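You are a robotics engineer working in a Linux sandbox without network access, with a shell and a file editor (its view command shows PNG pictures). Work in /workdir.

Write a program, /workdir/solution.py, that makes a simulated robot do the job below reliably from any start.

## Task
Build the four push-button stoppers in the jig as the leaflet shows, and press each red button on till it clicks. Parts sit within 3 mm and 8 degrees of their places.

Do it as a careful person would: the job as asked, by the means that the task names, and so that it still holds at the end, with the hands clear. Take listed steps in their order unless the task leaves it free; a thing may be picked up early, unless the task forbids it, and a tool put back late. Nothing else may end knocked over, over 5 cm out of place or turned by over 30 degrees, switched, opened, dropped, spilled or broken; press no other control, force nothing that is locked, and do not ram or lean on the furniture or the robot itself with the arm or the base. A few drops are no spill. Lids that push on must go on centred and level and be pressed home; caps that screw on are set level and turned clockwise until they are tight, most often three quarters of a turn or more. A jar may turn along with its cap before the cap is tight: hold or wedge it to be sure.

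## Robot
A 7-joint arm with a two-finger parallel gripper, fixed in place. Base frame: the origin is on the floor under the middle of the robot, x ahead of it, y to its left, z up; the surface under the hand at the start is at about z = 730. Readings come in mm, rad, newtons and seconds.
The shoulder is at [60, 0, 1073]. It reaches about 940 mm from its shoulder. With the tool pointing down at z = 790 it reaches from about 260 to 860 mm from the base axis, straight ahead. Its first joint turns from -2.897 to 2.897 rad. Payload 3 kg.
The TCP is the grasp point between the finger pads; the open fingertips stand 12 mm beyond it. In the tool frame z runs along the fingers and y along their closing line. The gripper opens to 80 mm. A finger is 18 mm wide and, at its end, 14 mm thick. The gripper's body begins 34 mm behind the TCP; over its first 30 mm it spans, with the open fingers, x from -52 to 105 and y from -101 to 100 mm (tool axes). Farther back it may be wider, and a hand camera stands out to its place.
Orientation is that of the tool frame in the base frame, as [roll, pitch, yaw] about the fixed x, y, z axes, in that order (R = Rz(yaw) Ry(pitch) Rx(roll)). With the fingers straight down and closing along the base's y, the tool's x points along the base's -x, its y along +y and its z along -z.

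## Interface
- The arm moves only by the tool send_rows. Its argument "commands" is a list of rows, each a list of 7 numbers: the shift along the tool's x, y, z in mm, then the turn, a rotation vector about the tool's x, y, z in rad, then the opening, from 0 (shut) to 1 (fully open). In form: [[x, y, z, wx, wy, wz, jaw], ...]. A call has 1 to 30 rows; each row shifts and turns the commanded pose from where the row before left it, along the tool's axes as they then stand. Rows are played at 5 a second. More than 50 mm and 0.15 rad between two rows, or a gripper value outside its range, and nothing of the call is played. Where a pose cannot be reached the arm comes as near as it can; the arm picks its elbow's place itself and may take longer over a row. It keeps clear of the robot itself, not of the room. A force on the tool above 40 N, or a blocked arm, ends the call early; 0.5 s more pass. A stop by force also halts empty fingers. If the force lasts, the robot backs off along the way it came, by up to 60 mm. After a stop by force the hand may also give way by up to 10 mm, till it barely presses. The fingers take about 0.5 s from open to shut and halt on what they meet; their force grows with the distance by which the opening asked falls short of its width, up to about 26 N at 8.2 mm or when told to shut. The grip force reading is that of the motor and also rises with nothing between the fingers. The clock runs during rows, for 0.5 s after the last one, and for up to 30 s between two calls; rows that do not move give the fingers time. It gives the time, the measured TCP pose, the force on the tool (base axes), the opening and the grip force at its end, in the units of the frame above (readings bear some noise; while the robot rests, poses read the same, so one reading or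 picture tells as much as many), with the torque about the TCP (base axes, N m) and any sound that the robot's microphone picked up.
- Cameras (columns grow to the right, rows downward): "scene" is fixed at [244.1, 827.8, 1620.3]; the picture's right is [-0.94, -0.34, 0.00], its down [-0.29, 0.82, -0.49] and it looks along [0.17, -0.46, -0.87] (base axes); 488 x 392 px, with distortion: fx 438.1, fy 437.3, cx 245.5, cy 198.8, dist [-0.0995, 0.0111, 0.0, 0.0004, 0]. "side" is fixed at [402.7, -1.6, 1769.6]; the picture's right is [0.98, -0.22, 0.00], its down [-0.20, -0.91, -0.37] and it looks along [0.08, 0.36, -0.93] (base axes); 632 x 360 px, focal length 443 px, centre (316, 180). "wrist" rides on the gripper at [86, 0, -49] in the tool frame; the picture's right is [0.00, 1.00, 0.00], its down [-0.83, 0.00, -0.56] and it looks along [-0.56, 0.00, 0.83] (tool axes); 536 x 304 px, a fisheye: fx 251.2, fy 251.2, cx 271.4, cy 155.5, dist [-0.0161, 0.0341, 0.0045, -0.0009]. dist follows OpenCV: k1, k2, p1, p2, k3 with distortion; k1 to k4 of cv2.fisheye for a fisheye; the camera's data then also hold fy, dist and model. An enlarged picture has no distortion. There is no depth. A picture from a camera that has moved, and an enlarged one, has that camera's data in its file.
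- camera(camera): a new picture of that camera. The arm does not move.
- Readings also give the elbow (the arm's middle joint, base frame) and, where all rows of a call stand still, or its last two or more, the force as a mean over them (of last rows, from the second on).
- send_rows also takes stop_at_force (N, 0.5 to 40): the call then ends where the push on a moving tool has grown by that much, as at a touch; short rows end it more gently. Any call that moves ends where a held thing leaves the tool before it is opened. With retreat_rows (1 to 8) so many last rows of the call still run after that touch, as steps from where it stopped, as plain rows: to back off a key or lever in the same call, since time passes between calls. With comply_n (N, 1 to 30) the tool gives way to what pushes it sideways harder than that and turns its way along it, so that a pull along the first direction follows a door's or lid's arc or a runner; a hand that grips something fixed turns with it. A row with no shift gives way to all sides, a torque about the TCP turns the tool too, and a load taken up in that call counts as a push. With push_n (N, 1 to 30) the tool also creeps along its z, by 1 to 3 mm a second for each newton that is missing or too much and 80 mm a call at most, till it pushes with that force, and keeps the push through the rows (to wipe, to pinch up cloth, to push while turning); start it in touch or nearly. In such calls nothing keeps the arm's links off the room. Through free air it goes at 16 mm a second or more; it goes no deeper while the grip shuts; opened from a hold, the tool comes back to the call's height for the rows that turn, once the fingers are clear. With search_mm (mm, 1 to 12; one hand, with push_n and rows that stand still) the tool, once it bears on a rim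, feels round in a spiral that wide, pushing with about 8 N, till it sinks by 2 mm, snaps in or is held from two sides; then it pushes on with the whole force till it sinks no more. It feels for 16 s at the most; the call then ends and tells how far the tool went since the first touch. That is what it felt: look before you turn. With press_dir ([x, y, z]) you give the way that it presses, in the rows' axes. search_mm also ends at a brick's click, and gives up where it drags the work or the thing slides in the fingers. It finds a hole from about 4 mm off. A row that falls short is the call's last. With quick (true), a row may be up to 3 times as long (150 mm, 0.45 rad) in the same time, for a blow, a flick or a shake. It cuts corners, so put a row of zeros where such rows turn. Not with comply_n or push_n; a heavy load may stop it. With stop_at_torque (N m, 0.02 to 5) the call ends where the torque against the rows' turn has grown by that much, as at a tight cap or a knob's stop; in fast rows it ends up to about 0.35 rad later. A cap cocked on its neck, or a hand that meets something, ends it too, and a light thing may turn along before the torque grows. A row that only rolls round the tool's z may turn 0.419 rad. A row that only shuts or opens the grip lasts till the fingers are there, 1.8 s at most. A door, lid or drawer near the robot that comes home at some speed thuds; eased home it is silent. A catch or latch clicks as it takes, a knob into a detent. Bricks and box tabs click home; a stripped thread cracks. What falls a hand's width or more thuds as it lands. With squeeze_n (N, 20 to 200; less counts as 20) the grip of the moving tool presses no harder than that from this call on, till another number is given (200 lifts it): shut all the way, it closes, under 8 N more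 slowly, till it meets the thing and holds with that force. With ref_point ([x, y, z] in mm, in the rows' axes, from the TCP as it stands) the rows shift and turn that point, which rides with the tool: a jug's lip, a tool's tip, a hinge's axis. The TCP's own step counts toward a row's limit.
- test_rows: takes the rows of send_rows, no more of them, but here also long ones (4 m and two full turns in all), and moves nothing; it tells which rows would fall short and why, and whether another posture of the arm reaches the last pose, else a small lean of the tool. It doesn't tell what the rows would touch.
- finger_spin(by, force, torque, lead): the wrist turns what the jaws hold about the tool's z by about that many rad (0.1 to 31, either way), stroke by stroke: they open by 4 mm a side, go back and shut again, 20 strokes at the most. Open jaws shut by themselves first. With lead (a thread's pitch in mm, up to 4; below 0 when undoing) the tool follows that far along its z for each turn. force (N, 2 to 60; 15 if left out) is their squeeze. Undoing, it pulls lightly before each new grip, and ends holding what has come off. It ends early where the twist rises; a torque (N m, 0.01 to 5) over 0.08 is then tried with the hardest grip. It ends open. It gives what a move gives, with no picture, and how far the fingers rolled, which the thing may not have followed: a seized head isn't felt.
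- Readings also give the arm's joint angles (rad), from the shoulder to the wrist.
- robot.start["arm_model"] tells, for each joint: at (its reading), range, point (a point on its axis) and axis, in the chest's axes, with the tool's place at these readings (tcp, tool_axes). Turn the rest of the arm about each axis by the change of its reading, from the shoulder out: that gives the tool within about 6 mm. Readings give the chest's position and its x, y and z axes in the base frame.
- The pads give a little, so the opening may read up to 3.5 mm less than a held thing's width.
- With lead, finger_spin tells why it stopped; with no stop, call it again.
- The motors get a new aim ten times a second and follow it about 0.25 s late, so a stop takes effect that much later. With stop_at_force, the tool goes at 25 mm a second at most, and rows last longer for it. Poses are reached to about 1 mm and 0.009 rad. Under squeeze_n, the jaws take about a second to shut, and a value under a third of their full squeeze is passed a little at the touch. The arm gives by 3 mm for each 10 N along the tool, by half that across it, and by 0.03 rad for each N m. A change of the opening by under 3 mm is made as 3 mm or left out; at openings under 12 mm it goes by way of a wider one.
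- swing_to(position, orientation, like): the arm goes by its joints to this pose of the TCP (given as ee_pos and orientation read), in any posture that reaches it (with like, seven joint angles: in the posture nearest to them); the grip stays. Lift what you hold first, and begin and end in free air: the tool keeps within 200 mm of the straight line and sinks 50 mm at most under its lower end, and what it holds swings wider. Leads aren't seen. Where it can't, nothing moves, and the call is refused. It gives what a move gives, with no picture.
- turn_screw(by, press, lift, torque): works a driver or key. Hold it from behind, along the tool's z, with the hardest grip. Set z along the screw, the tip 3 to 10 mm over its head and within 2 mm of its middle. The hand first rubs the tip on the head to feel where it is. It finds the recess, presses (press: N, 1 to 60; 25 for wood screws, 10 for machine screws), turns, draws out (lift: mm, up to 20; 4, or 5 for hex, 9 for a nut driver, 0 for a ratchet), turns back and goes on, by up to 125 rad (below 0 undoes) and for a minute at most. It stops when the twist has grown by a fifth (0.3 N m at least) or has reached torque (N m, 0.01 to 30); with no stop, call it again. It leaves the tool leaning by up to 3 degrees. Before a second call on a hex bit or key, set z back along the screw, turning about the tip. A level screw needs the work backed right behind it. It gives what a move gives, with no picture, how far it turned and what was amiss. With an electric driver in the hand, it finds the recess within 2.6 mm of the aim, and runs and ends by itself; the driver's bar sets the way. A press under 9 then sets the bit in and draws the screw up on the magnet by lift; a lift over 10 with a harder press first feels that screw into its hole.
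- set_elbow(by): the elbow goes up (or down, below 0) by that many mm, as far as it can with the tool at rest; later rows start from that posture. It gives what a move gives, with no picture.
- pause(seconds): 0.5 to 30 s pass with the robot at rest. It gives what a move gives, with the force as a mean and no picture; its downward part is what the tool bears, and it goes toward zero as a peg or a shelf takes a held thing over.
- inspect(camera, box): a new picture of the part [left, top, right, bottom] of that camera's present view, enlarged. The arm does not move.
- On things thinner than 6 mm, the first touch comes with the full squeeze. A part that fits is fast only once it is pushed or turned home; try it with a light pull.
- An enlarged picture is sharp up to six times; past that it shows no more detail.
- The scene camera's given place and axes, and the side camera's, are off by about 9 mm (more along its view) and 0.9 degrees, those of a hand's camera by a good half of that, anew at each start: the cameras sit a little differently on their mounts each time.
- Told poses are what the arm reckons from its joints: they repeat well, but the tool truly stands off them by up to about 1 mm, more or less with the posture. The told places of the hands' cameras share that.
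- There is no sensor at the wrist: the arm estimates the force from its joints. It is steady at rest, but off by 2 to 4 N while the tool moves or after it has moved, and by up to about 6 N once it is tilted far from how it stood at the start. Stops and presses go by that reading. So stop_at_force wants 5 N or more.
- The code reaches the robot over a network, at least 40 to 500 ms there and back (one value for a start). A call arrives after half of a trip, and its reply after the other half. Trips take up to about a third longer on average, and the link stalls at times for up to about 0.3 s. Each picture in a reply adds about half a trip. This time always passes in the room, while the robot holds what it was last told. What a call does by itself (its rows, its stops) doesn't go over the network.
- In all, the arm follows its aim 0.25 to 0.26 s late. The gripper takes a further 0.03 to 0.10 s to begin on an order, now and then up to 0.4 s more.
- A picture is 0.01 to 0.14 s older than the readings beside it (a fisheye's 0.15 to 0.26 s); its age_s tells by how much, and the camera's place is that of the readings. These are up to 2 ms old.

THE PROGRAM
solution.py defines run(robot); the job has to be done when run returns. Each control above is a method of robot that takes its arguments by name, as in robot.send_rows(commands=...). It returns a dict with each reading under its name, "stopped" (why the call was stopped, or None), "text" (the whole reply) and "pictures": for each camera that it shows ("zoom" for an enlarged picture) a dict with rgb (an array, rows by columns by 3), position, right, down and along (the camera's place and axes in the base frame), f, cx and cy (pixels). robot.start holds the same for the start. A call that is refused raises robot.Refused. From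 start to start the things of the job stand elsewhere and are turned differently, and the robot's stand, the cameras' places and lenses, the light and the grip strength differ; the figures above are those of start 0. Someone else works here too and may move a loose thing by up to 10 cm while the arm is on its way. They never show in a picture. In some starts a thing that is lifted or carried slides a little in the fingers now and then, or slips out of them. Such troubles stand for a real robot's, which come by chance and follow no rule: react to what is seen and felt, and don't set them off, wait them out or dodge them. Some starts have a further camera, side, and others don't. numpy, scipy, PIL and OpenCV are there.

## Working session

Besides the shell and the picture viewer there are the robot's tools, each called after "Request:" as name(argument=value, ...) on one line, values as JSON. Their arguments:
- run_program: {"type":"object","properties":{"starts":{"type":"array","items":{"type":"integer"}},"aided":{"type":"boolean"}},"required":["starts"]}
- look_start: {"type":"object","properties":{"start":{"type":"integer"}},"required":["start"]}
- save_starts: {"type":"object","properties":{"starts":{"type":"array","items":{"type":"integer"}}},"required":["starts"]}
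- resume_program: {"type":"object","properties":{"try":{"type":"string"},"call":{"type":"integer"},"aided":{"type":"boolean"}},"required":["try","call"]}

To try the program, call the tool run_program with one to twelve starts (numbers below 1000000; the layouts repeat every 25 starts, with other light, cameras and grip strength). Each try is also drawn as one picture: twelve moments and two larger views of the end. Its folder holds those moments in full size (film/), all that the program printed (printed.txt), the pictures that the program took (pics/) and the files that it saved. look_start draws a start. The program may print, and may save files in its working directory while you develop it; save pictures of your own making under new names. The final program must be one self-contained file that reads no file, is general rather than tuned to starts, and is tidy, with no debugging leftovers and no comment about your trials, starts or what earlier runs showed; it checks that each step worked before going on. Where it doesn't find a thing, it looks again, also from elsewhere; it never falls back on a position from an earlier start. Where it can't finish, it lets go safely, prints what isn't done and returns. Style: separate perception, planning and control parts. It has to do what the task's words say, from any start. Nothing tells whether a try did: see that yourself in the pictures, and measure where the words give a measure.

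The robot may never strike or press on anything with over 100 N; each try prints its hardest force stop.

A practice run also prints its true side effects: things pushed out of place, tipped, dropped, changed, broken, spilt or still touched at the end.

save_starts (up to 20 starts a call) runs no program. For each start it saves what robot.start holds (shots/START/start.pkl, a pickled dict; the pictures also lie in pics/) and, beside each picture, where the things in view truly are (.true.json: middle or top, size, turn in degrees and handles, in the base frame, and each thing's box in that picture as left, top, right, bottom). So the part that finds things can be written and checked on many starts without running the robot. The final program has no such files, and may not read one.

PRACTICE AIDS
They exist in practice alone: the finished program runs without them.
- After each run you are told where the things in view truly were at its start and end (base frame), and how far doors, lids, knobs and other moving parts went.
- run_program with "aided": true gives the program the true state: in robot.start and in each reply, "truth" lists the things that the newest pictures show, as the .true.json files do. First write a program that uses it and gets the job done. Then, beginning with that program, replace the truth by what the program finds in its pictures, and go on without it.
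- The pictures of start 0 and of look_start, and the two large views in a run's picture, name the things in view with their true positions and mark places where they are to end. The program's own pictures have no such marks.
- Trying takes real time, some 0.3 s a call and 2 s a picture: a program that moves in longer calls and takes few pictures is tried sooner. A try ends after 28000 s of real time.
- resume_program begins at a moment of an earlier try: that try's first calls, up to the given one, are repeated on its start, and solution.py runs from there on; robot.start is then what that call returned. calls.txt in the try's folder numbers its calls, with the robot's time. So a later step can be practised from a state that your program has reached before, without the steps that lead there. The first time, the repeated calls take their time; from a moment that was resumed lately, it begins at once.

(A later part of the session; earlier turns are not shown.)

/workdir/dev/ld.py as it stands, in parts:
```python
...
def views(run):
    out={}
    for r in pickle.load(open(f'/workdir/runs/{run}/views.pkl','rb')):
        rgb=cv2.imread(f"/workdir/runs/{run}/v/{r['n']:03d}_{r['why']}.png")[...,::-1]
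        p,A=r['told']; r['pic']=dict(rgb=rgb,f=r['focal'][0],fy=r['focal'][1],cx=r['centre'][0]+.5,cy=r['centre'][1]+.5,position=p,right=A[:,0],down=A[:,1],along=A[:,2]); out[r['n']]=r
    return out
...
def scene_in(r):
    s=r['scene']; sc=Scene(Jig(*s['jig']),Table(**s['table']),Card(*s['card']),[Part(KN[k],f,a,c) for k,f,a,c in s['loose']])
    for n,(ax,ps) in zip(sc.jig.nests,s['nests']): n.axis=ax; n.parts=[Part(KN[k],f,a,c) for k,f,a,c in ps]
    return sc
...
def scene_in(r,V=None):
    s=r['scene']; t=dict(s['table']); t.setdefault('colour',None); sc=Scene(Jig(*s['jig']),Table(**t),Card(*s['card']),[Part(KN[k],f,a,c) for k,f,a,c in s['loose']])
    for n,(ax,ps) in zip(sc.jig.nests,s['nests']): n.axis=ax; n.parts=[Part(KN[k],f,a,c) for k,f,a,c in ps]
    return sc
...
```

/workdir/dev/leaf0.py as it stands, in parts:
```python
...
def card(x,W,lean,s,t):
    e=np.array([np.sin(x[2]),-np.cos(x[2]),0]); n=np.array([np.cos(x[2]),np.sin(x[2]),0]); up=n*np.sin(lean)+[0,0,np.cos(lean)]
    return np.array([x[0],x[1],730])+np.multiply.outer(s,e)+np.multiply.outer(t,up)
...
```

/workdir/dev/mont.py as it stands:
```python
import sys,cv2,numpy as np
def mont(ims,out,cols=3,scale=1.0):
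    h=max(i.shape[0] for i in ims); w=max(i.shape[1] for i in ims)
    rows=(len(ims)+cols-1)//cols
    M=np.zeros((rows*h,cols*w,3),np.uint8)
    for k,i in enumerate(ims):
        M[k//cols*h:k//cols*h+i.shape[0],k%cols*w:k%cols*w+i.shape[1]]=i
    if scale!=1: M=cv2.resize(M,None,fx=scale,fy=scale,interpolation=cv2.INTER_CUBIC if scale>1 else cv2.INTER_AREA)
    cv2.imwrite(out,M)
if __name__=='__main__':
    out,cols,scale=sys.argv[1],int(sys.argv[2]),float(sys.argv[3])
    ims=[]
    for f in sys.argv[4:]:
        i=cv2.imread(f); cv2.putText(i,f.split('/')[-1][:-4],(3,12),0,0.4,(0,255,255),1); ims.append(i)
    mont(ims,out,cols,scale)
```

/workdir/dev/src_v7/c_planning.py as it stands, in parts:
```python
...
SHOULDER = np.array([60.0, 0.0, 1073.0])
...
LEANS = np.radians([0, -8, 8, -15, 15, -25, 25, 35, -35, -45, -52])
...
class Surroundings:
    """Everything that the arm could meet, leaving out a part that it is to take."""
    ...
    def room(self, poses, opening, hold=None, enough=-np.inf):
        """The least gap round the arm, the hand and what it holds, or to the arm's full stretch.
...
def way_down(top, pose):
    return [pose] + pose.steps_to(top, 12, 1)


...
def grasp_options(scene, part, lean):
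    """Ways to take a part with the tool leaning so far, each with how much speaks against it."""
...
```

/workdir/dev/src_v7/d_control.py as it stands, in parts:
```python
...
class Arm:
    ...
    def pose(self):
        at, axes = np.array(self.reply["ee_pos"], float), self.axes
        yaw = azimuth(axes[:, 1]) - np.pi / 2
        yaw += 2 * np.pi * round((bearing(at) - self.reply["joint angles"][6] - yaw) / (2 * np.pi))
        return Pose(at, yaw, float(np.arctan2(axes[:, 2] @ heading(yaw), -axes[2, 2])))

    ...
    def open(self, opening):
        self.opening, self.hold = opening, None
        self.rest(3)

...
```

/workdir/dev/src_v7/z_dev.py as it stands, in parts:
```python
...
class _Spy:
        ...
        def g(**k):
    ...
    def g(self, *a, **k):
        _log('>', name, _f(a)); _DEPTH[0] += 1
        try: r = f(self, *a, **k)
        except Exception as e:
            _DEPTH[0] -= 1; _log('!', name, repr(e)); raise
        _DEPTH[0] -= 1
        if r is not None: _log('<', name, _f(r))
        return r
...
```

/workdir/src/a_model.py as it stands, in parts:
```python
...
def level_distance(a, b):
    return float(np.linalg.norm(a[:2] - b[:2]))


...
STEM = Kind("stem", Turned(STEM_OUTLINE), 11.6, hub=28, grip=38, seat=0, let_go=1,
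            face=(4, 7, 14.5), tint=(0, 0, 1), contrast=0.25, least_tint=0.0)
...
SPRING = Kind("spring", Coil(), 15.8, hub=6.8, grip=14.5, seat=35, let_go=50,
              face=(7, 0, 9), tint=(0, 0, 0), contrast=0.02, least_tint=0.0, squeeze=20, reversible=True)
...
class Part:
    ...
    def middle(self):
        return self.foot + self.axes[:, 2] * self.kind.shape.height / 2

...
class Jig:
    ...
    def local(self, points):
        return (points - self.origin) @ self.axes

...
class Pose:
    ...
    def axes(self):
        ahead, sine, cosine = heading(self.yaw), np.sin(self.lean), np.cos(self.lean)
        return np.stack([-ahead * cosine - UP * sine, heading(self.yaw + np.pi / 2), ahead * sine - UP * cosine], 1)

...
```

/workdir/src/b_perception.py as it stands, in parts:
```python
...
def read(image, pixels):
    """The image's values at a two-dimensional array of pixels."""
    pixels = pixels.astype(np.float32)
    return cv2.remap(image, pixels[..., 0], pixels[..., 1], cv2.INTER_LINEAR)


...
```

Request:
run_program(starts=[112,113,114,115,116,117,118,119,101,107], aided=true)

```text
start 112: the program ran to its end; ended at 1336 s after 800 calls; force stops 0; side effects: none; picture: runs/035_start112/film.png
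truly, at the start (base frame, mm): valve stem middle [390.0, 590.0, 758.0], turned -172.0 degrees; valve seal middle [60.0, 561.0, 734.0], turned -80.0 degrees; cream stopper body middle [292.0, 356.0, 749.0], turned 67.0 degrees; button spring middle [342.0, 394.0, 737.0], turned -47.0 degrees; valve stem middle [145.0, 539.0, 758.0], turned -62.0 degrees; valve seal middle [243.0, 703.0, 734.0], turned -34.0 degrees; black stopper body middle [630.0, 15.0, 749.0], turned 78.0 degrees; button spring middle [395.0, 369.0, 737.0], turned 108.0 degrees; valve stem middle [251.0, 467.0, 758.0], turned -71.0 degrees; valve seal middle [474.0, 490.0, 734.0], turned -118.0 degrees; black stopper body middle [604.0, 120.0, 749.0], turned -71.0 degrees; button spring middle [735.0, 289.0, 737.0], turned -84.0 degrees; valve stem middle [317.0, 657.0, 758.0], turned -161.0 degrees; valve seal middle [454.0, 282.0, 734.0], turned 175.0 degrees; cream stopper body middle [624.0, 318.0, 749.0], turned -108.0 degrees; button spring middle [373.0, 334.0, 737.0], turned -179.0 degrees
truly, at the end (base frame, mm): valve stem middle [419.0, 426.0, 768.0], turned -5.0 degrees; valve seal middle [527.0, 320.0, 749.0], turned -80.0 degrees; cream stopper body middle [367.0, 480.0, 772.0], turned 67.0 degrees; valve stem middle [526.0, 320.0, 768.0], turned -63.0 degrees; valve seal middle [474.0, 374.0, 749.0], turned -36.0 degrees; black stopper body middle [473.0, 373.0, 772.0], turned 156.0 degrees; button spring middle [526.0, 320.0, 782.0], turned 110.0 degrees; valve stem middle [367.0, 479.0, 768.0], turned -68.0 degrees; valve seal middle [366.0, 479.0, 749.0], turned -24.0 degrees; black stopper body middle [420.0, 427.0, 772.0], turned -76.0 degrees; valve stem middle [473.0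, 374.0, 768.0], turned 59.0 degrees; valve seal middle [419.0, 426.0, 749.0], turned 175.0 degrees; cream stopper body middle [527.0, 320.0, 772.0], turned -108.0 degrees; push button middle [419.0, 426.0, 798.0], turned 51.0 degrees; push button middle [367.0, 479.0, 798.0], turned -112.0 degrees; push button middle [473.0, 374.0, 798.0], turned 160.0 degrees
All four stoppers are built and their buttons clicked.

start 113: the program ran to its end; ended at 3724 s after 1282 calls; force stops 0; side effects: st spring3 on the floor; picture: runs/035_start113/film.png
truly, at the start (base frame, mm): valve stem middle [410.0, 218.0, 758.0], turned 73.0 degrees; valve seal middle [437.0, 702.0, 734.0], turned 66.0 degrees; cream stopper body middle [656.0, 79.0, 749.0], turned -102.0 degrees; button spring middle [205.0, 457.0, 737.0], turned 146.0 degrees; valve stem middle [537.0, 440.0, 758.0], turned -120.0 degrees; valve seal middle [213.0, 405.0, 734.0], turned -141.0 degrees; black stopper body middle [855.0, 37.0, 749.0], turned 83.0 degrees; button spring middle [391.0, 303.0, 737.0], turned -94.0 degrees; valve stem middle [273.0, 441.0, 758.0], turned 26.0 degrees; valve seal middle [398.0, 603.0, 734.0], turned 19.0 degrees; black stopper body middle [722.0, 10.0, 749.0], turned 20.0 degrees; button spring middle [317.0, 238.0, 737.0], turned 4.0 degrees; valve stem middle [516.0, 551.0, 758.0], turned 162.0 degrees; valve seal middle [464.0, 86.0, 734.0], turned -171.0 degrees; cream stopper body middle [776.0, 102.0, 749.0], turned 19.0 degrees; button spring middle [549.0, 48.0, 737.0], turned 1.0 degrees
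truly, at the end (base frame, mm): valve stem middle [526.0, 321.0, 768.0], turned 70.0 degrees; valve seal middle [632.0, 214.0, 749.0], turned 66.0 degrees; cream stopper body middle [472.0, 372.0, 772.0], turned -100.0 degrees; button spring middle [579.0, 268.0, 782.0], turned 144.0 degrees; valve stem middle [472.0, 373.0, 768.0], turned -121.0 degrees; valve seal middle [578.0, 267.0, 749.0], turned -144.0 degrees; black stopper body middle [578.0, 268.0, 772.0], turned 151.0 degrees; button spring middle [472.0, 373.0, 782.0], turned -97.0 degrees; valve stem middle [632.0, 214.0, 768.0], turned 71.0 degrees; valve seal middle [472.0, 372.0, 749.0], turned 18.0 degrees; black stopper body middle [526.0, 321.0, 772.0], turned 18.0 degrees; button spring middle [526.0, 321.0, 782.0], turned 5.0 degrees; valve stem middle [578.0, 267.0, 768.0], turned 161.0 degrees; valve seal middle [526.0, 321.0, 749.0], turned 112.0 degrees; cream stopper body middle [632.0, 213.0, 772.0], turned -161.0 degrees; button spring middle [485.0, 6.0, 7.0], turned -14.0 degrees
Not done: all four stoppers (D spring: no spring could be picked up)

start 114: the program ran to its end; ended at 1741 s after 921 calls; force stops 0; side effects: none; picture: runs/035_start114/film.png
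truly, at the start (base frame, mm): valve stem middle [349.0, 684.0, 758.0], turned -142.0 degrees; valve seal middle [299.0, 391.0, 734.0], turned 125.0 degrees; cream stopper body middle [683.0, 179.0, 749.0], turned 73.0 degrees; button spring middle [266.0, 638.0, 737.0], turned 137.0 degrees; valve stem middle [267.0, 452.0, 758.0], turned -50.0 degrees; valve seal middle [280.0, 516.0, 734.0], turned 18.0 degrees; black stopper body middle [641.0, 103.0, 749.0], turned 143.0 degrees; button spring middle [478.0, 618.0, 737.0], turned -127.0 degrees; valve stem middle [202.0, 661.0, 758.0], turned -97.0 degrees; valve seal middle [404.0, 326.0, 734.0], turned -130.0 degrees; black stopper body middle [827.0, 424.0, 749.0], turned 116.0 degrees; button spring middle [691.0, 270.0, 737.0], turned -118.0 degrees; valve stem middle [321.0, 596.0, 758.0], turned -7.0 degrees; valve seal middle [139.0, 675.0, 734.0], turned 135.0 degrees; cream stopper body middle [832.0, 240.0, 749.0], turned -68.0 degrees; button spring middle [646.0, 280.0, 737.0], turned 100.0 degrees
truly, at the end (base frame, mm): valve stem middle [543.0, 444.0, 768.0], turned -140.0 degrees; valve seal middle [543.0, 444.0, 749.0], turned 125.0 degrees; cream stopper body middle [437.0, 550.0, 772.0], turned 77.0 degrees; button spring middle [437.0, 550.0, 782.0], turned 133.0 degrees; valve stem middle [491.0, 497.0, 768.0], turned -46.0 degrees; valve seal middle [437.0, 550.0, 749.0], turned -67.0 degrees; black stopper body middle [491.0, 497.0, 772.0], turned 142.0 degrees; button spring middle [597.0, 391.0, 782.0], turned 77.0 degrees; valve stem middle [597.0, 391.0, 768.0], turned -104.0 degrees; valve seal middle [491.0, 496.0, 749.0], turned 12.0 degrees; black stopper body middle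 [543.0, 444.0, 772.0], turned -132.0 degrees; valve stem middle [437.0, 550.0, 768.0], turned -41.0 degrees; valve seal middle [597.0, 391.0, 749.0], turned 125.0 degrees; cream stopper body middle [597.0, 391.0, 772.0], turned -25.0 degrees; button spring middle [491.0, 497.0, 782.0], turned 75.0 degrees; push button middle [597.0, 391.0, 798.0], turned 37.0 degrees
All four stoppers are built and their buttons clicked.

start 115: the program ran to its end; ended at 1512 s after 772 calls; force stops 0; side effects: none; picture: runs/035_start115/film.png
truly, at the start (base frame, mm): valve stem middle [180.0, 647.0, 758.0], turned -85.0 degrees; valve seal middle [260.0, 666.0, 734.0], turned 180.0 degrees; cream stopper body middle [604.0, 26.0, 749.0], turned 95.0 degrees; button spring middle [197.0, 500.0, 737.0], turned 27.0 degrees; valve stem middle [396.0, 626.0, 758.0], turned -133.0 degrees; valve seal middle [376.0, 254.0, 734.0], turned 66.0 degrees; black stopper body middle [751.0, 141.0, 749.0], turned -43.0 degrees; button spring middle [185.0, 404.0, 737.0], turned 16.0 degrees; valve stem middle [325.0, 541.0, 758.0], turned 118.0 degrees; valve seal middle [270.0, 285.0, 734.0], turned 47.0 degrees; black stopper body middle [402.0, 347.0, 749.0], turned -5.0 degrees; button spring middle [640.0, 341.0, 737.0], turned 145.0 degrees; valve stem middle [575.0, 385.0, 758.0], turned 122.0 degrees; valve seal middle [437.0, 539.0, 734.0], turned 89.0 degrees; cream stopper body middle [814.0, 197.0, 749.0], turned 134.0 degrees; button spring middle [315.0, 400.0, 737.0], turned 2.0 degrees
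truly, at the end (base frame, mm): valve stem middle [561.0, 285.0, 768.0], turned -85.0 degrees; valve seal middle [561.0, 285.0, 749.0], turned 177.0 degrees; cream stopper body middle [402.0, 444.0, 772.0], turned 92.0 degrees; button spring middle [562.0, 285.0, 782.0], turned -119.0 degrees; valve stem middle [455.0, 392.0, 768.0], turned -134.0 degrees; valve seal middle [455.0, 392.0, 749.0], turned -168.0 degrees; black stopper body middle [508.0, 337.0, 772.0], turned -46.0 degrees; button spring middle [509.0, 338.0, 782.0], turned 14.0 degrees; valve stem middle [402.0, 445.0, 768.0], turned -67.0 degrees; valve seal middle [508.0, 337.0, 749.0], turned -160.0 degrees; black stopper body middle [455.0, 391.0, 772.0], turned 0.0 degrees; button spring middle [455.0, 392.0, 782.0], turned 115.0 degrees; valve stem middle [509.0, 338.0, 768.0], turned -146.0 degrees; valve seal middle [401.0, 445.0, 749.0], turned 83.0 degrees; cream stopper body middle [562.0, 286.0, 772.0], turned 127.0 degrees; button spring middle [401.0, 444.0, 782.0], turned 5.0 degrees
All four stoppers are built and their buttons clicked.

start 116: the program ran to its end; ended at 395 s after 258 calls; force stops 0; side effects: none; picture: runs/035_start116/film.png
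truly, at the start (base frame, mm): valve stem middle [891.0, 229.0, 758.0], turned 178.0 degrees; valve seal middle [606.0, 190.0, 734.0], turned 93.0 degrees; cream stopper body middle [787.0, -108.0, 749.0], turned 12.0 degrees; button spring middle [498.0, -261.0, 737.0], turned -138.0 degrees; valve stem middle [819.0, 132.0, 758.0], turned -54.0 degrees; valve seal middle [616.0, -112.0, 734.0], turned -110.0 degrees; black stopper body middle [604.0, -378.0, 749.0], turned -3.0 degrees; button spring middle [544.0, -93.0, 737.0], turned -35.0 degrees; valve stem middle [614.0, 242.0, 758.0], turned -153.0 degrees; valve seal middle [557.0, 116.0, 734.0], turned 18.0 degrees; black stopper body middle [777.0, -504.0, 749.0], turned -54.0 degrees; button spring middle [606.0, 79.0, 737.0], turned -6.0 degrees; valve stem middle [731.0, 260.0, 758.0], turned -19.0 degrees; valve seal middle [791.0, -1.0, 734.0], turned 137.0 degrees; cream stopper body middle [716.0, -387.0, 749.0], turned 134.0 degrees; button spring middle [535.0, -171.0, 737.0], turned 17.0 degrees
truly, at the end (base frame, mm): valve stem middle [956.0, 246.0, 740.0], turned 68.0 degrees; valve seal middle [606.0, 190.0, 734.0], turned 93.0 degrees; cream stopper body middle [787.0, -108.0, 749.0], turned 12.0 degrees; button spring middle [498.0, -261.0, 737.0], turned -138.0 degrees; valve stem middle [698.0, 29.0, 768.0], turned -162.0 degrees; valve seal middle [616.0, -112.0, 734.0], turned -110.0 degrees; black stopper body middle [604.0, -378.0, 749.0], turned -3.0 degrees; button spring middle [544.0, -93.0, 737.0], turned -35.0 degrees; valve stem middle [697.0, -46.0, 768.0], turned -152.0 degrees; valve seal middle [557.0, 116.0, 734.0], turned 18.0 degrees; black stopper body middle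 [777.0, -504.0, 749.0], turned -54.0 degrees; button spring middle [606.0, 79.0, 737.0], turned -6.0 degrees; valve stem middle [698.0, -121.0, 768.0], turned -15.0 degrees; valve seal middle [791.0, -1.0, 734.0], turned 137.0 degrees; cream stopper body middle [716.0, -387.0, 749.0], turned 134.0 degrees; button spring middle [535.0, -171.0, 737.0], turned 17.0 degrees
Not done: all four stoppers (D stem: no stem could be picked up)

start 117: the program ran to its end; ended at 4662 s after 1515 calls; force stops 0; side effects: st spring3 on the floor; picture: runs/035_start117/film.png
truly, at the start (base frame, mm): valve stem middle [386.0, 547.0, 758.0], turned -50.0 degrees; valve seal middle [312.0, 408.0, 734.0], turned 174.0 degrees; cream stopper body middle [617.0, 167.0, 749.0], turned 86.0 degrees; button spring middle [264.0, 610.0, 737.0], turned 19.0 degrees; valve stem middle [178.0, 475.0, 758.0], turned 138.0 degrees; valve seal middle [492.0, 312.0, 734.0], turned 123.0 degrees; black stopper body middle [704.0, 13.0, 749.0], turned -117.0 degrees; button spring middle [545.0, 220.0, 737.0], turned -174.0 degrees; valve stem middle [339.0, 595.0, 758.0], turned -51.0 degrees; valve seal middle [466.0, 209.0, 734.0], turned 140.0 degrees; black stopper body middle [717.0, 317.0, 749.0], turned -118.0 degrees; button spring middle [274.0, 522.0, 737.0], turned -169.0 degrees; valve stem middle [487.0, 536.0, 758.0], turned -28.0 degrees; valve seal middle [290.0, 695.0, 734.0], turned 8.0 degrees; cream stopper body middle [776.0, 165.0, 749.0], turned 16.0 degrees; button spring middle [430.0, 356.0, 737.0], turned -153.0 degrees
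truly, at the end (base frame, mm): valve stem middle [525.0, 391.0, 768.0], turned -56.0 degrees; valve seal middle [579.0, 337.0, 749.0], turned 80.0 degrees; cream stopper body middle [473.0, 443.0, 772.0], turned 89.0 degrees; button spring middle [578.0, 337.0, 782.0], turned -56.0 degrees; valve stem middle [631.0, 284.0, 768.0], turned 140.0 degrees; valve seal middle [472.0, 443.0, 749.0], turned 127.0 degrees; black stopper body middle [579.0, 337.0, 772.0], turned -161.0 degrees; button spring middle [524.0, 390.0, 782.0], turned -178.0 degrees; valve stem middle [578.0, 337.0, 768.0], turned 48.0 degrees; valve seal middle [524.0, 390.0, 749.0], turned -31.0 degrees; black stopper body middle [525.0, 391.0, 772.0], turned -114.0 degrees; button spring middle [473.0, 443.0, 782.0], turned -166.0 degrees; valve stem middle [473.0, 443.0, 768.0], turned -26.0 degrees; valve seal middle [632.0, 284.0, 749.0], turned 7.0 degrees; cream stopper body middle [631.0, 284.0, 772.0], turned 137.0 degrees; button spring middle [265.0, 464.0, 8.0], turned 14.0 degrees
Not done: all four stoppers (D spring: no spring could be picked up)

start 118: the program ran to its end; ended at 1095 s after 589 calls; force stops 0; side effects: none; picture: runs/035_start118/film.png
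truly, at the start (base frame, mm): valve stem middle [240.0, 468.0, 758.0], turned -62.0 degrees; valve seal middle [344.0, 627.0, 734.0], turned 7.0 degrees; cream stopper body middle [554.0, 442.0, 749.0], turned -149.0 degrees; button spring middle [120.0, 419.0, 737.0], turned 114.0 degrees; valve stem middle [294.0, 599.0, 758.0], turned -39.0 degrees; valve seal middle [168.0, 579.0, 734.0], turned -43.0 degrees; black stopper body middle [715.0, 190.0, 749.0], turned -106.0 degrees; button spring middle [307.0, 480.0, 737.0], turned -122.0 degrees; valve stem middle [212.0, 549.0, 758.0], turned 24.0 degrees; valve seal middle [292.0, 303.0, 734.0], turned -141.0 degrees; black stopper body middle [880.0, 269.0, 749.0], turned -179.0 degrees; button spring middle [300.0, 251.0, 737.0], turned 111.0 degrees; valve stem middle [388.0, 216.0, 758.0], turned 160.0 degrees; valve seal middle [359.0, 539.0, 734.0], turned 112.0 degrees; cream stopper body middle [812.0, 214.0, 749.0], turned 74.0 degrees; button spring middle [428.0, 320.0, 737.0], turned -39.0 degrees
truly, at the end (base frame, mm): valve stem middle [402.0, 443.0, 768.0], turned -60.0 degrees; valve seal middle [507.0, 338.0, 749.0], turned 13.0 degrees; cream stopper body middle [401.0, 443.0, 772.0], turned -139.0 degrees; button spring middle [507.0, 337.0, 782.0], turned 107.0 degrees; valve stem middle [508.0, 338.0, 768.0], turned -35.0 degrees; valve seal middle [560.0, 285.0, 749.0], turned -41.0 degrees; black stopper body middle [455.0, 391.0, 772.0], turned -102.0 degrees; button spring middle [402.0, 443.0, 782.0], turned -112.0 degrees; valve stem middle [561.0, 285.0, 768.0], turned 19.0 degrees; valve seal middle [456.0, 391.0, 749.0], turned -148.0 degrees; black stopper body middle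 [508.0, 338.0, 772.0], turned 179.0 degrees; button spring middle [455.0, 392.0, 782.0], turned 116.0 degrees; valve stem middle [455.0, 391.0, 768.0], turned 155.0 degrees; valve seal middle [402.0, 443.0, 749.0], turned 71.0 degrees; cream stopper body middle [561.0, 285.0, 772.0], turned 79.0 degrees; button spring middle [406.0, 287.0, 738.0], turned 22.0 degrees
Not done: all four stoppers (D spring: no spring could be picked up)

start 119: the program ran to its end; ended at 408 s after 236 calls; force stops 0; side effects: none; picture: runs/035_start119/film.png
truly, at the start (base frame, mm): valve stem middle [347.0, -97.0, 758.0], turned -137.0 degrees; valve seal middle [540.0, 52.0, 734.0], turned 30.0 degrees; cream stopper body middle [382.0, -339.0, 749.0], turned -68.0 degrees; button spring middle [425.0, -27.0, 737.0], turned -38.0 degrees; valve stem middle [450.0, 155.0, 758.0], turned 2.0 degrees; valve seal middle [450.0, -74.0, 734.0], turned 112.0 degrees; black stopper body middle [420.0, -594.0, 749.0], turned -84.0 degrees; button spring middle [612.0, 78.0, 737.0], turned 89.0 degrees; valve stem middle [594.0, 152.0, 758.0], turned 96.0 degrees; valve seal middle [600.0, 15.0, 734.0], turned 136.0 degrees; black stopper body middle [602.0, -461.0, 749.0], turned -137.0 degrees; button spring middle [362.0, -197.0, 737.0], turned -86.0 degrees; valve stem middle [374.0, 0.0, 758.0], turned 119.0 degrees; valve seal middle [659.0, -285.0, 734.0], turned -118.0 degrees; cream stopper body middle [442.0, -444.0, 749.0], turned 14.0 degrees; button spring middle [630.0, -219.0, 737.0], turned -42.0 degrees
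truly, at the end (base frame, mm): valve stem middle [712.0, -169.0, 740.0], turned -165.0 degrees; valve seal middle [540.0, 52.0, 734.0], turned 30.0 degrees; cream stopper body middle [382.0, -339.0, 749.0], turned -68.0 degrees; button spring middle [425.0, -27.0, 737.0], turned -38.0 degrees; valve stem middle [548.0, -220.0, 768.0], turned 6.0 degrees; valve seal middle [450.0, -74.0, 734.0], turned 112.0 degrees; black stopper body middle [420.0, -594.0, 749.0], turned -84.0 degrees; button spring middle [612.0, 78.0, 737.0], turned 89.0 degrees; valve stem middle [548.0, -146.0, 768.0], turned 96.0 degrees; valve seal middle [600.0, 15.0, 734.0], turned 136.0 degrees; black stopper body middle [602.0, -461.0, 749.0], turned -137.0 degrees; button spring middle [362.0, -197.0, 737.0], turned -86.0 degrees; valve stem middle [547.0, -71.0, 768.0], turned 170.0 degrees; valve seal middle [659.0, -285.0, 734.0], turned -118.0 degrees; cream stopper body middle [442.0, -444.0, 749.0], turned 14.0 degrees; button spring middle [630.0, -219.0, 737.0], turned -42.0 degrees
Not done: all four stoppers (D stem: no stem could be picked up)

start 101: the program ran to its end; ended at 1391 s after 850 calls; force stops 0; side effects: none; picture: runs/035_start101/film.png
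truly, at the start (base frame, mm): valve stem middle [37.0, 462.0, 758.0], turned 79.0 degrees; valve seal middle [241.0, 621.0, 734.0], turned 9.0 degrees; cream stopper body middle [652.0, 44.0, 749.0], turned -7.0 degrees; button spring middle [96.0, 503.0, 737.0], turned 116.0 degrees; valve stem middle [238.0, 520.0, 758.0], turned -56.0 degrees; valve seal middle [310.0, 563.0, 734.0], turned 166.0 degrees; black stopper body middle [443.0, 30.0, 749.0], turned 60.0 degrees; button spring middle [350.0, 596.0, 737.0], turned -48.0 degrees; valve stem middle [182.0, 318.0, 758.0], turned -116.0 degrees; valve seal middle [470.0, 640.0, 734.0], turned 144.0 degrees; black stopper body middle [716.0, 144.0, 749.0], turned 76.0 degrees; button spring middle [376.0, 295.0, 737.0], turned 58.0 degrees; valve stem middle [288.0, 341.0, 758.0], turned -158.0 degrees; valve seal middle [181.0, 591.0, 734.0], turned -118.0 degrees; cream stopper body middle [568.0, 124.0, 749.0], turned 47.0 degrees; button spring middle [287.0, 207.0, 737.0], turned -108.0 degrees
truly, at the end (base frame, mm): valve stem middle [491.0, 285.0, 768.0], turned 77.0 degrees; valve seal middle [385.0, 391.0, 749.0], turned 6.0 degrees; cream stopper body middle [491.0, 284.0, 772.0], turned 18.0 degrees; button spring middle [436.0, 339.0, 782.0], turned 120.0 degrees; valve stem middle [385.0, 391.0, 768.0], turned -76.0 degrees; valve seal middle [331.0, 444.0, 749.0], turned -145.0 degrees; black stopper body middle [385.0, 392.0, 772.0], turned 56.0 degrees; button spring middle [331.0, 444.0, 782.0], turned -52.0 degrees; valve stem middle [437.0, 339.0, 768.0], turned -115.0 degrees; valve seal middle [491.0, 285.0, 749.0], turned 156.0 degrees; black stopper body middle [437.0, 338.0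, 772.0], turned -126.0 degrees; button spring middle [491.0, 285.0, 782.0], turned 57.0 degrees; valve stem middle [332.0, 444.0, 768.0], turned -152.0 degrees; valve seal middle [437.0, 339.0, 749.0], turned -121.0 degrees; cream stopper body middle [332.0, 444.0, 772.0], turned 44.0 degrees; push button middle [332.0, 444.0, 798.0], turned 106.0 degrees
All four stoppers are built and their buttons clicked.

start 107: the program ran to its end; ended at 2876 s after 1160 calls; force stops 3, the hardest at 45 N; side effects: none; picture: runs/035_start107/film.png
truly, at the start (base frame, mm): valve stem middle [284.0, 425.0, 758.0], turned -34.0 degrees; valve seal middle [331.0, 542.0, 734.0], turned 102.0 degrees; cream stopper body middle [386.0, 318.0, 749.0], turned 42.0 degrees; button spring middle [661.0, 298.0, 737.0], turned -153.0 degrees; valve stem middle [347.0, 476.0, 758.0], turned 112.0 degrees; valve seal middle [302.0, 600.0, 734.0], turned -104.0 degrees; black stopper body middle [510.0, 88.0, 749.0], turned -120.0 degrees; button spring middle [185.0, 552.0, 737.0], turned 84.0 degrees; valve stem middle [203.0, 347.0, 758.0], turned -159.0 degrees; valve seal middle [190.0, 465.0, 734.0], turned -177.0 degrees; black stopper body middle [725.0, 280.0, 749.0], turned -149.0 degrees; button spring middle [577.0, 384.0, 737.0], turned -48.0 degrees; valve stem middle [285.0, 241.0, 758.0], turned -138.0 degrees; valve seal middle [274.0, 304.0, 734.0], turned 121.0 degrees; cream stopper body middle [616.0, 114.0, 749.0], turned 168.0 degrees; button spring middle [530.0, 194.0, 737.0], turned 89.0 degrees
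truly, at the end (base frame, mm): valve stem middle [436.0, 408.0, 768.0], turned -180.0 degrees; valve seal middle [436.0, 408.0, 749.0], turned 100.0 degrees; cream stopper body middle [436.0, 408.0, 772.0], turned 44.0 degrees; button spring middle [645.0, 350.0, 738.0], turned -115.0 degrees; valve stem middle [596.0, 249.0, 768.0], turned 110.0 degrees; valve seal middle [542.0, 303.0, 749.0], turned -102.0 degrees; black stopper body middle [543.0, 303.0, 772.0], turned -117.0 degrees; button spring middle [490.0, 355.0, 782.0], turned 87.0 degrees; valve stem middle [543.0, 303.0, 768.0], turned -157.0 degrees; valve seal middle [596.0, 249.0, 749.0], turned -176.0 degrees; black stopper body middle [491.0, 356.0, 772.0], turned -147.0 degrees; button spring middle [543.0, 303.0, 782.0], turned 157.0 degrees; valve stem middle [490.0, 356.0, 768.0], turned -135.0 degrees; valve seal middle [490.0, 355.0, 749.0], turned -176.0 degrees; cream stopper body middle [596.0, 249.0, 772.0], turned 166.0 degrees; button spring middle [436.0, 409.0, 782.0], turned 87.0 degrees
Not done: all four stoppers (D spring: no spring could be picked up)
```

```bash
cd /workdir; . dev/show.sh; for s in 112 113 114 115 116 117 118 119 101 107; do echo -n "$s: $(grep -c 'INJ drop' runs/035_start$s/log.txt)+$(grep -c 'held thing left' runs/035_start$s/log.txt) $(tail -1 runs/035_start$s/log.txt);"; done; echo; for s in 116 118 119; do echo == $s; story 035_start$s "" 9999 140 | tail -7 | cut -c1-140; done; echo == 107; story 035_start107 "" 9999 150 | grep -v "fallen None" | tail -42 | cut -c1-150
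```

```text
112: 8+0  real 2023 cpu 342;113: 9+2  real 5447 cpu 1996;114: 7+0  real 2290 cpu 316;115: 6+1  real 1976 cpu 234;116: 2+0  real 581 cpu 80;117: 9+1  real 6994 cpu 2787;118: 6+0  real 1435 cpu 196;119: 2+0  real 749 cpu 167;101: 8+0  real 1918 cpu 220;107: 8+0  real 3646 cpu 878;
== 116
#228 fallen <stem [930.4, 237.7, 747.5] ax[0.93, 0.3, -0.22] s0.77> T[-0.4, -0.1, -1.4]
#245 > search [stem, [698.16, -195.96, 740.5], 45]
#257 > search [stem, [698.16, -195.96, 740.5], -45]
#257 ! fetch Lost('no stem could be picked up')
#257 ! attempt Lost('no stem could be picked up')
#257 < add no stem could be picked up
#257 ! build Trouble('D stem: no stem could be picked up')
== 118
#564 fallen <spring [409.0, 278.8, 738.4] ax[-0.39, 0.92, -0.0] s0.77> T[-0.4, 1.9, -0.4]
#576 > search [spring, [562.37, 283.22, 740.09], 45]
#588 > search [spring, [562.37, 283.22, 740.09], -45]
#588 ! fetch Lost('no spring could be picked up')
#588 ! attempt Lost('no spring could be picked up')
#588 < add no spring could be picked up
#588 ! build Trouble('D spring: no spring could be picked up')
== 119
#191 take stem   s0.74 (449,154,768) y-3 l0> o30 r30.0>]
#223 > search [stem, [548.05, -295.97, 740.09], 45]
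#235 > search [stem, [548.05, -295.97, 740.09], -45]
#235 ! fetch Lost('no stem could be picked up')
#235 ! attempt Lost('no stem could be picked up')
#235 < add no stem could be picked up
#235 ! build Trouble('D stem: no stem could be picked up')
== 107
#821 ! take Dropped('the black body left the fingers')
#822 > search [black body, [746.2, 285.0, 839.0]]
#830 fallen <black body [750.1, 294.9, 729.5] ax s0.78> T[0.9, -0.9, 0.5]
#830 take black body   s0.78 (750,294,759) y48 l0> o68 r14.8>]
#849 take black body   s0.80 (509,88,759) y66 l0> o68 r8.1>]
#856 INJ drop lift black body at [157.76, -192.39, 106.26]
#858 ! take Dropped('the black body left the fingers')
#859 > search [black body, [492.0, 81.6, 835.6]]
#867 fallen <black body [492.9, 56.4, 729.5] ax s0.79> T[0.1, -0.4, 0.5]
#867 take black body   s0.79 (492,56,759) y42 l0> o68 r11.7>]
#884 take cream body   s0.84 (615,114,759) y47 l0> o68 r29.1>]
#904 take spring   s0.71 (299,409,744) y45 l0> o34 r30.0>]
#906 > search [spring, [299.1, 409.5, 736.3]]
#906 < take False
#906 take spring   s1.00 (529,194,744) y47 l0> o34 r8.1>]
#928 take spring   s0.91 (183,549,744) y42 l0> o34 r30.0>]
#945 take spring   s0.82 (660,298,744) y191 l8> o34 r8.1>]
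#964 fallen <spring [678.2, 299.7, 729.5] ax s0.88> T[0.8, 0.3, 0.7]
#964 take spring   s0.88 (678,299,744) y71 l0> o34 r13.4>]
#972 INJ drop carry spring at
#975 > search [spring, [582.6, 342.8, 826.2]]
#975 take spring   s0.89 (579,381,744) y21 l-8> o34 r7.5>]
#977 < take False
#977 take spring   s0.88 (579,385,744) y81 l-8> o34 r6.3>]
#996 fallen <spring [663.5, 314.9, 729.5] ax s0.88> T[0.5, 0.1, 0.7]
#996 take spring   s0.88 (663,314,744) y193 l0> o34 r6.8>]
#1015 take spring   s0.85 (609,354,744) y68 l-8> o34 r7.0>]
#1035 fallen <spring [663.8, 315.8, 729.5] ax s0.87> T[0.2, 0.2, 0.7]
#1035 take spring   s0.87 (663,315,744) y193 l0> o34 r6.7>]
#1044 INJ drop carry spring at
#1052 < confirm False
#1052 > search [spring, [622.1, 276.0, 822.7]]
#1052 take spring   s0.50 (403,476,745) y133 l-45> o34 r2.0>]
#1058 > search [spring, [408.6, 470.9, 736.3]]
#1135 fallen <spring [650.6, 347.1, 737.7] ax[-0.9, 0.43, 0.0] s0.82> T[0.6, -0.0, 0.2]
#1135 < take False
#1147 > search [spring, [595.85, 249.6, 739.54], 45]
#1159 > search [spring, [595.85, 249.6, 739.54], -45]
#1159 ! fetch Lost('no spring could be picked up')
#1159 ! attempt Lost('no spring could be picked up')
#1159 < add no spring could be picked up
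#1159 ! build Trouble('D spring: no spring could be picked up')
```

```bash
cd /workdir; . dev/show.sh; grep -n "stopped" runs/035_start107/log.txt | grep -v "as was asked\|held thing" | cut -c1-260; terse 035_start119 191 212 170 | head -20; cat > /tmp/t7.py <<'E'
exec(open('/workdir/dev/ld.py').read())
import collections
for run,kind in (('035_start116',STEM),('035_start118',SPRING),('035_start119',STEM),('035_start107',SPRING)):
    V=views(run); r=V[max(V)]; sc=scene_in(r)
    for p in sc.loose:
        if p.kind is kind:
            print(run,'mid',p.middle.round(),'local',sc.jig.local(p.middle).round(),'axis local',(p.axes[:,2]@sc.jig.axes).round(2),'dist',round(level_distance(p.middle,SHOULDER)),'card',sc.jig.local(sc.card.foot).round(),round(np.degrees(sc.card.facing-sc.jig.facing)),'walls',sc.table.walls,round(sc.table.right),'near',[(q.kind.name,sc.jig.local(q.foot)[:2].round().tolist()) for q in sc.loose if q is not p and level_distance(q.foot,p.foot)<100])
            A=Surroundings(sc,p); best=max(((A.room(way_down(g.above,g.pose),g.opening),l,g.pose.yaw) for l in LEANS for g,h in grasp_options(sc,p,l)),default=None); print('   best',best)
E
python3 /tmp/t7.py
```

```text
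181:     #92 t216.3 n4  [443.1, 411.4, 823.3] F [-0.8, -0.1, 0.3] w 10.8 24.0 stopped in row 4: the force on the tool passed its limit at 45 N (the readings are from after the stop); the commanded pose is now the measured one
370:      #199 t462.9 n7 {'stop_at_force': 7} [438.3, 410.4, 792.5] F [-0.2, 0.9, 3.6] w 10.8 23.5 stopped in row 3: the force on the tool passed its limit at 40 N (the readings are from after the stop); the commanded pose is now the measured one
526:      #289 t673.0 n7 {'stop_at_force': 7} [436.5, 410.2, 792.8] F [-2.0, -0.8, 6.7] w 10.8 24.0 stopped in row 2: the force on the tool passed its limit at 44 N (the readings are from after the stop); the commanded pose is now the measured one
#191 take stem   s0.74 (449,154,768) y-3 l0> o30 r30.0>]
#201 held <stem [548.0, -221.5, 765.6] ax s0.68> moved [-0.17, -0.74, -0.09] TRUE[-0.2, 0.5, -0.6]
#205 > slide_in [C]
#206 < slide_in True
#211 > survey [45]
035_start116 mid [956. 246. 741.] local [-330.  257.   11.] axis local [-0.3   0.93 -0.22] dist 930 card [112. 168.   0.] -1 walls [1] 464 near []
   best (-inf, np.float64(0.6108652381980153), np.float64(3.5827391870261756))
035_start118 mid [406. 285. 738.] local [   0. -108.    8.] axis local [-0.92  0.39 -0.  ] dist 449 card [ -8. 166.   0.] -2 walls [1] 464 near []
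   best (np.float64(0.0), np.float64(0.6108652381980153), np.float64(2.0703237238102377))
035_start119 mid [ 711. -169.  741.] local [-14. 163.  11.] axis local [-0.98 -0.02 -0.21] dist 672 card [ 71. 176.   0.] -4 walls [1] 463 near [('spring', [37.0, 82.0])]
   best (np.float64(0.0), np.float64(0.4363323129985824), np.float64(-1.4272416403549315))
035_start107 mid [644. 350. 738.] local [ 76. 105.   8.] axis local [-0.94 -0.33  0.  ] dist 681 card [-86. 128.   0.] 5 walls [1] 465 near []
   best (np.float64(0.0), np.float64(0.6108652381980153), np.float64(2.8002875165964856))
```

```bash
cd /workdir; . dev/show.sh; story 035_start107 "" 330 150 | grep -v "fallen None" | cut -c1-150 | head -50; ls runs/035_start107/v | sed -n 17,32p | tr '\n' ' '
```

```text
#45 take stem   s0.89 (346,476,767) y44 l0> o30 r26.0>]
#55 INJ drop carry stem at [-112.75, -0.55, 119.76]
#63 < confirm False
#63 > search [stem, [436.1, 408.5, 849.3]]
#83 fallen <stem [378.4, 327.4, 784.7] ax[0.52, -0.59, -0.62] s0.57> 
#83 take stem   s0.84 (283,425,767) y47 l0> o30 r30.0>]
#92 t216.3 n4  [443.1, 411.4, 823.3] F [-0.8, -0.1, 0.3] w 10.8 24.0 stopped in row 4: the force on the tool passed its limit at 45 N (the reading
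#93 < check_hold False
#94 < insert False
#106 > search [stem, [337.9, 470.4, 757.5]]
#114 fallen <stem [333.5, 442.8, 746.0] ax[-0.69, -0.69, -0.21] s0.94> T[0.9, 0.5, -0.1]
#119 < confirm False
#119 take stem [-0.69, -0.69, -0.21]  s0.94 (314,423,746) y43 l0> o30 r7.8>]
#138 fallen <stem [363.8, 464.1, 745.9] ax[-0.96, 0.17, -0.22] s0.88> T[0.1, 0.1, 0.1]
#138 take stem [-0.96, 0.17, -0.22]  s0.88 (336,468,745) y-8 l25> o30 r18.4>]
#181 fallen <stem [356.7, 460.8, 729.5] ax s0.83> T[0.3, 0.2, 0.5]
#181 take stem   s0.83 (356,460,767) y42 l0> o30 r17.4>]
#199 t462.9 n7 sf7 [438.3, 410.4, 792.5] F [-0.2, 0.9, 3.6] w 10.8 23.5 stopped in row 3: the force on the tool passed its limit
#200 t464.4 n7 sf7 [439.2, 410.6, 792.5] F [0.1, 0.9, 1.5] w 10.8 24.1 stopped in row 3
#202 < check_hold False
#203 < insert False
#215 > search [stem, [337.9, 470.4, 757.6]]
#223 fallen <stem [359.8, 484.9, 746.2] ax[0.84, 0.5, -0.22] s0.92> T[0.8, 0.0, -0.1]
#228 < confirm False
#228 take stem [0.84, 0.5, -0.22]  s0.92 (378,496,749) y28 l-35> o21 r6.3>]
#274 fallen <stem [287.1, 490.4, 729.5] ax s0.84> T[0.9, 0.6, 0.5]
#274 take stem   s0.84 (287,490,767) y40 l0> o30 r30.0>]
#289 t673.0 n7 sf7 [436.5, 410.2, 792.8] F [-2.0, -0.8, 6.7] w 10.8 24.0 stopped in row 2: the force on the tool passed its limi
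#290 t674.6 n8 sf7 [436.4, 410.6, 792.9] F [-1.2, -0.7, 4.1] w 10.8 23.7 stopped in row 3
#292 < check_hold False
#293 < insert False
#305 fallen <stem [351.8, 498.1, 734.8] ax[0.26, -0.26, 0.93] s0.51> 
#310 < confirm False
#310 take stem [0.26, -0.26, 0.93]  s0.51 (361,488,770) y135 l0> o30 r30.0>]
#318 > search [stem, [362.2, 495.3, 760.8]]
#326 fallen <stem [355.8, 502.4, 746.0] ax[0.71, 0.67, -0.22] s0.88> T[0.3, -0.0, 0.0]
#326 < take False
#326 take stem [0.71, 0.67, -0.22]  s0.88 (372,517,749) y45 l-35> o21 r8.0>]
047_look_over.png 061_confirm.png 063_confirm.png 065_look_over.png 068_study.png 071_study.png 074_study.png 077_study.png 080_study.png 083_study.png 085_look_over.png 093_check_hold.png 096_look_over.png 1008_check_hold.png 1015_confirm.png 1017_look_over.png 
```

```bash
cd /workdir; P=runs/035_start107/v; python3 dev/mont.py /tmp/m.png 4 0.55 $P/061_confirm.png $P/063_confirm.png $P/065_look_over.png $P/068_study.png $P/071_study.png $P/080_study.png $P/083_study.png $P/093_check_hold.png; . dev/show.sh; show 035_start107 55 84 170 | grep "fit\|study \[\|suspects\|fallen"; python3 - <<'E'
exec(open('/workdir/dev/ld.py').read())
V=views('035_start107'); print([(t['name'],t['centre']) for t in V[65]['truth'] if 'stem' in t['name']], scene_in(V[65]).jig.nests[0].floor)
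E
```

```text
fit <stem [433.6, 407.2, 739.5] ax s0.30> moved [-3.03, -1.38, 0.0]  TRUE[-7.6, 8.8, 9.5]
fit <stem [435.4, 407.4, 739.5] ax s0.29> moved [-1.29, -1.22, 0.0]  TRUE[-9.4, 8.6, 9.5]
suspects [[481.07, 477.57, 742.63], [420.65, 422.6, 736.13], [393.92, 331.56, 769.47]]
> study [stem, [481.07, 477.57, 742.63]]
fallen None 
> study [stem, [420.65, 422.6, 736.13]]
fallen None 
> study [stem, [393.92, 331.56, 769.47]]
fallen <stem [378.4, 327.4, 784.7] ax[0.52, -0.59, -0.62] s0.57> 
[('valve stem', [284.0, 425.0, 758.0]), ('valve stem', [426.0, 416.0, 777.0]), ('valve stem', [203.0, 347.0, 758.0]), ('valve stem', [285.0, 241.0, 758.0])] [436.66676962 408.61139154 739.53615307]
```

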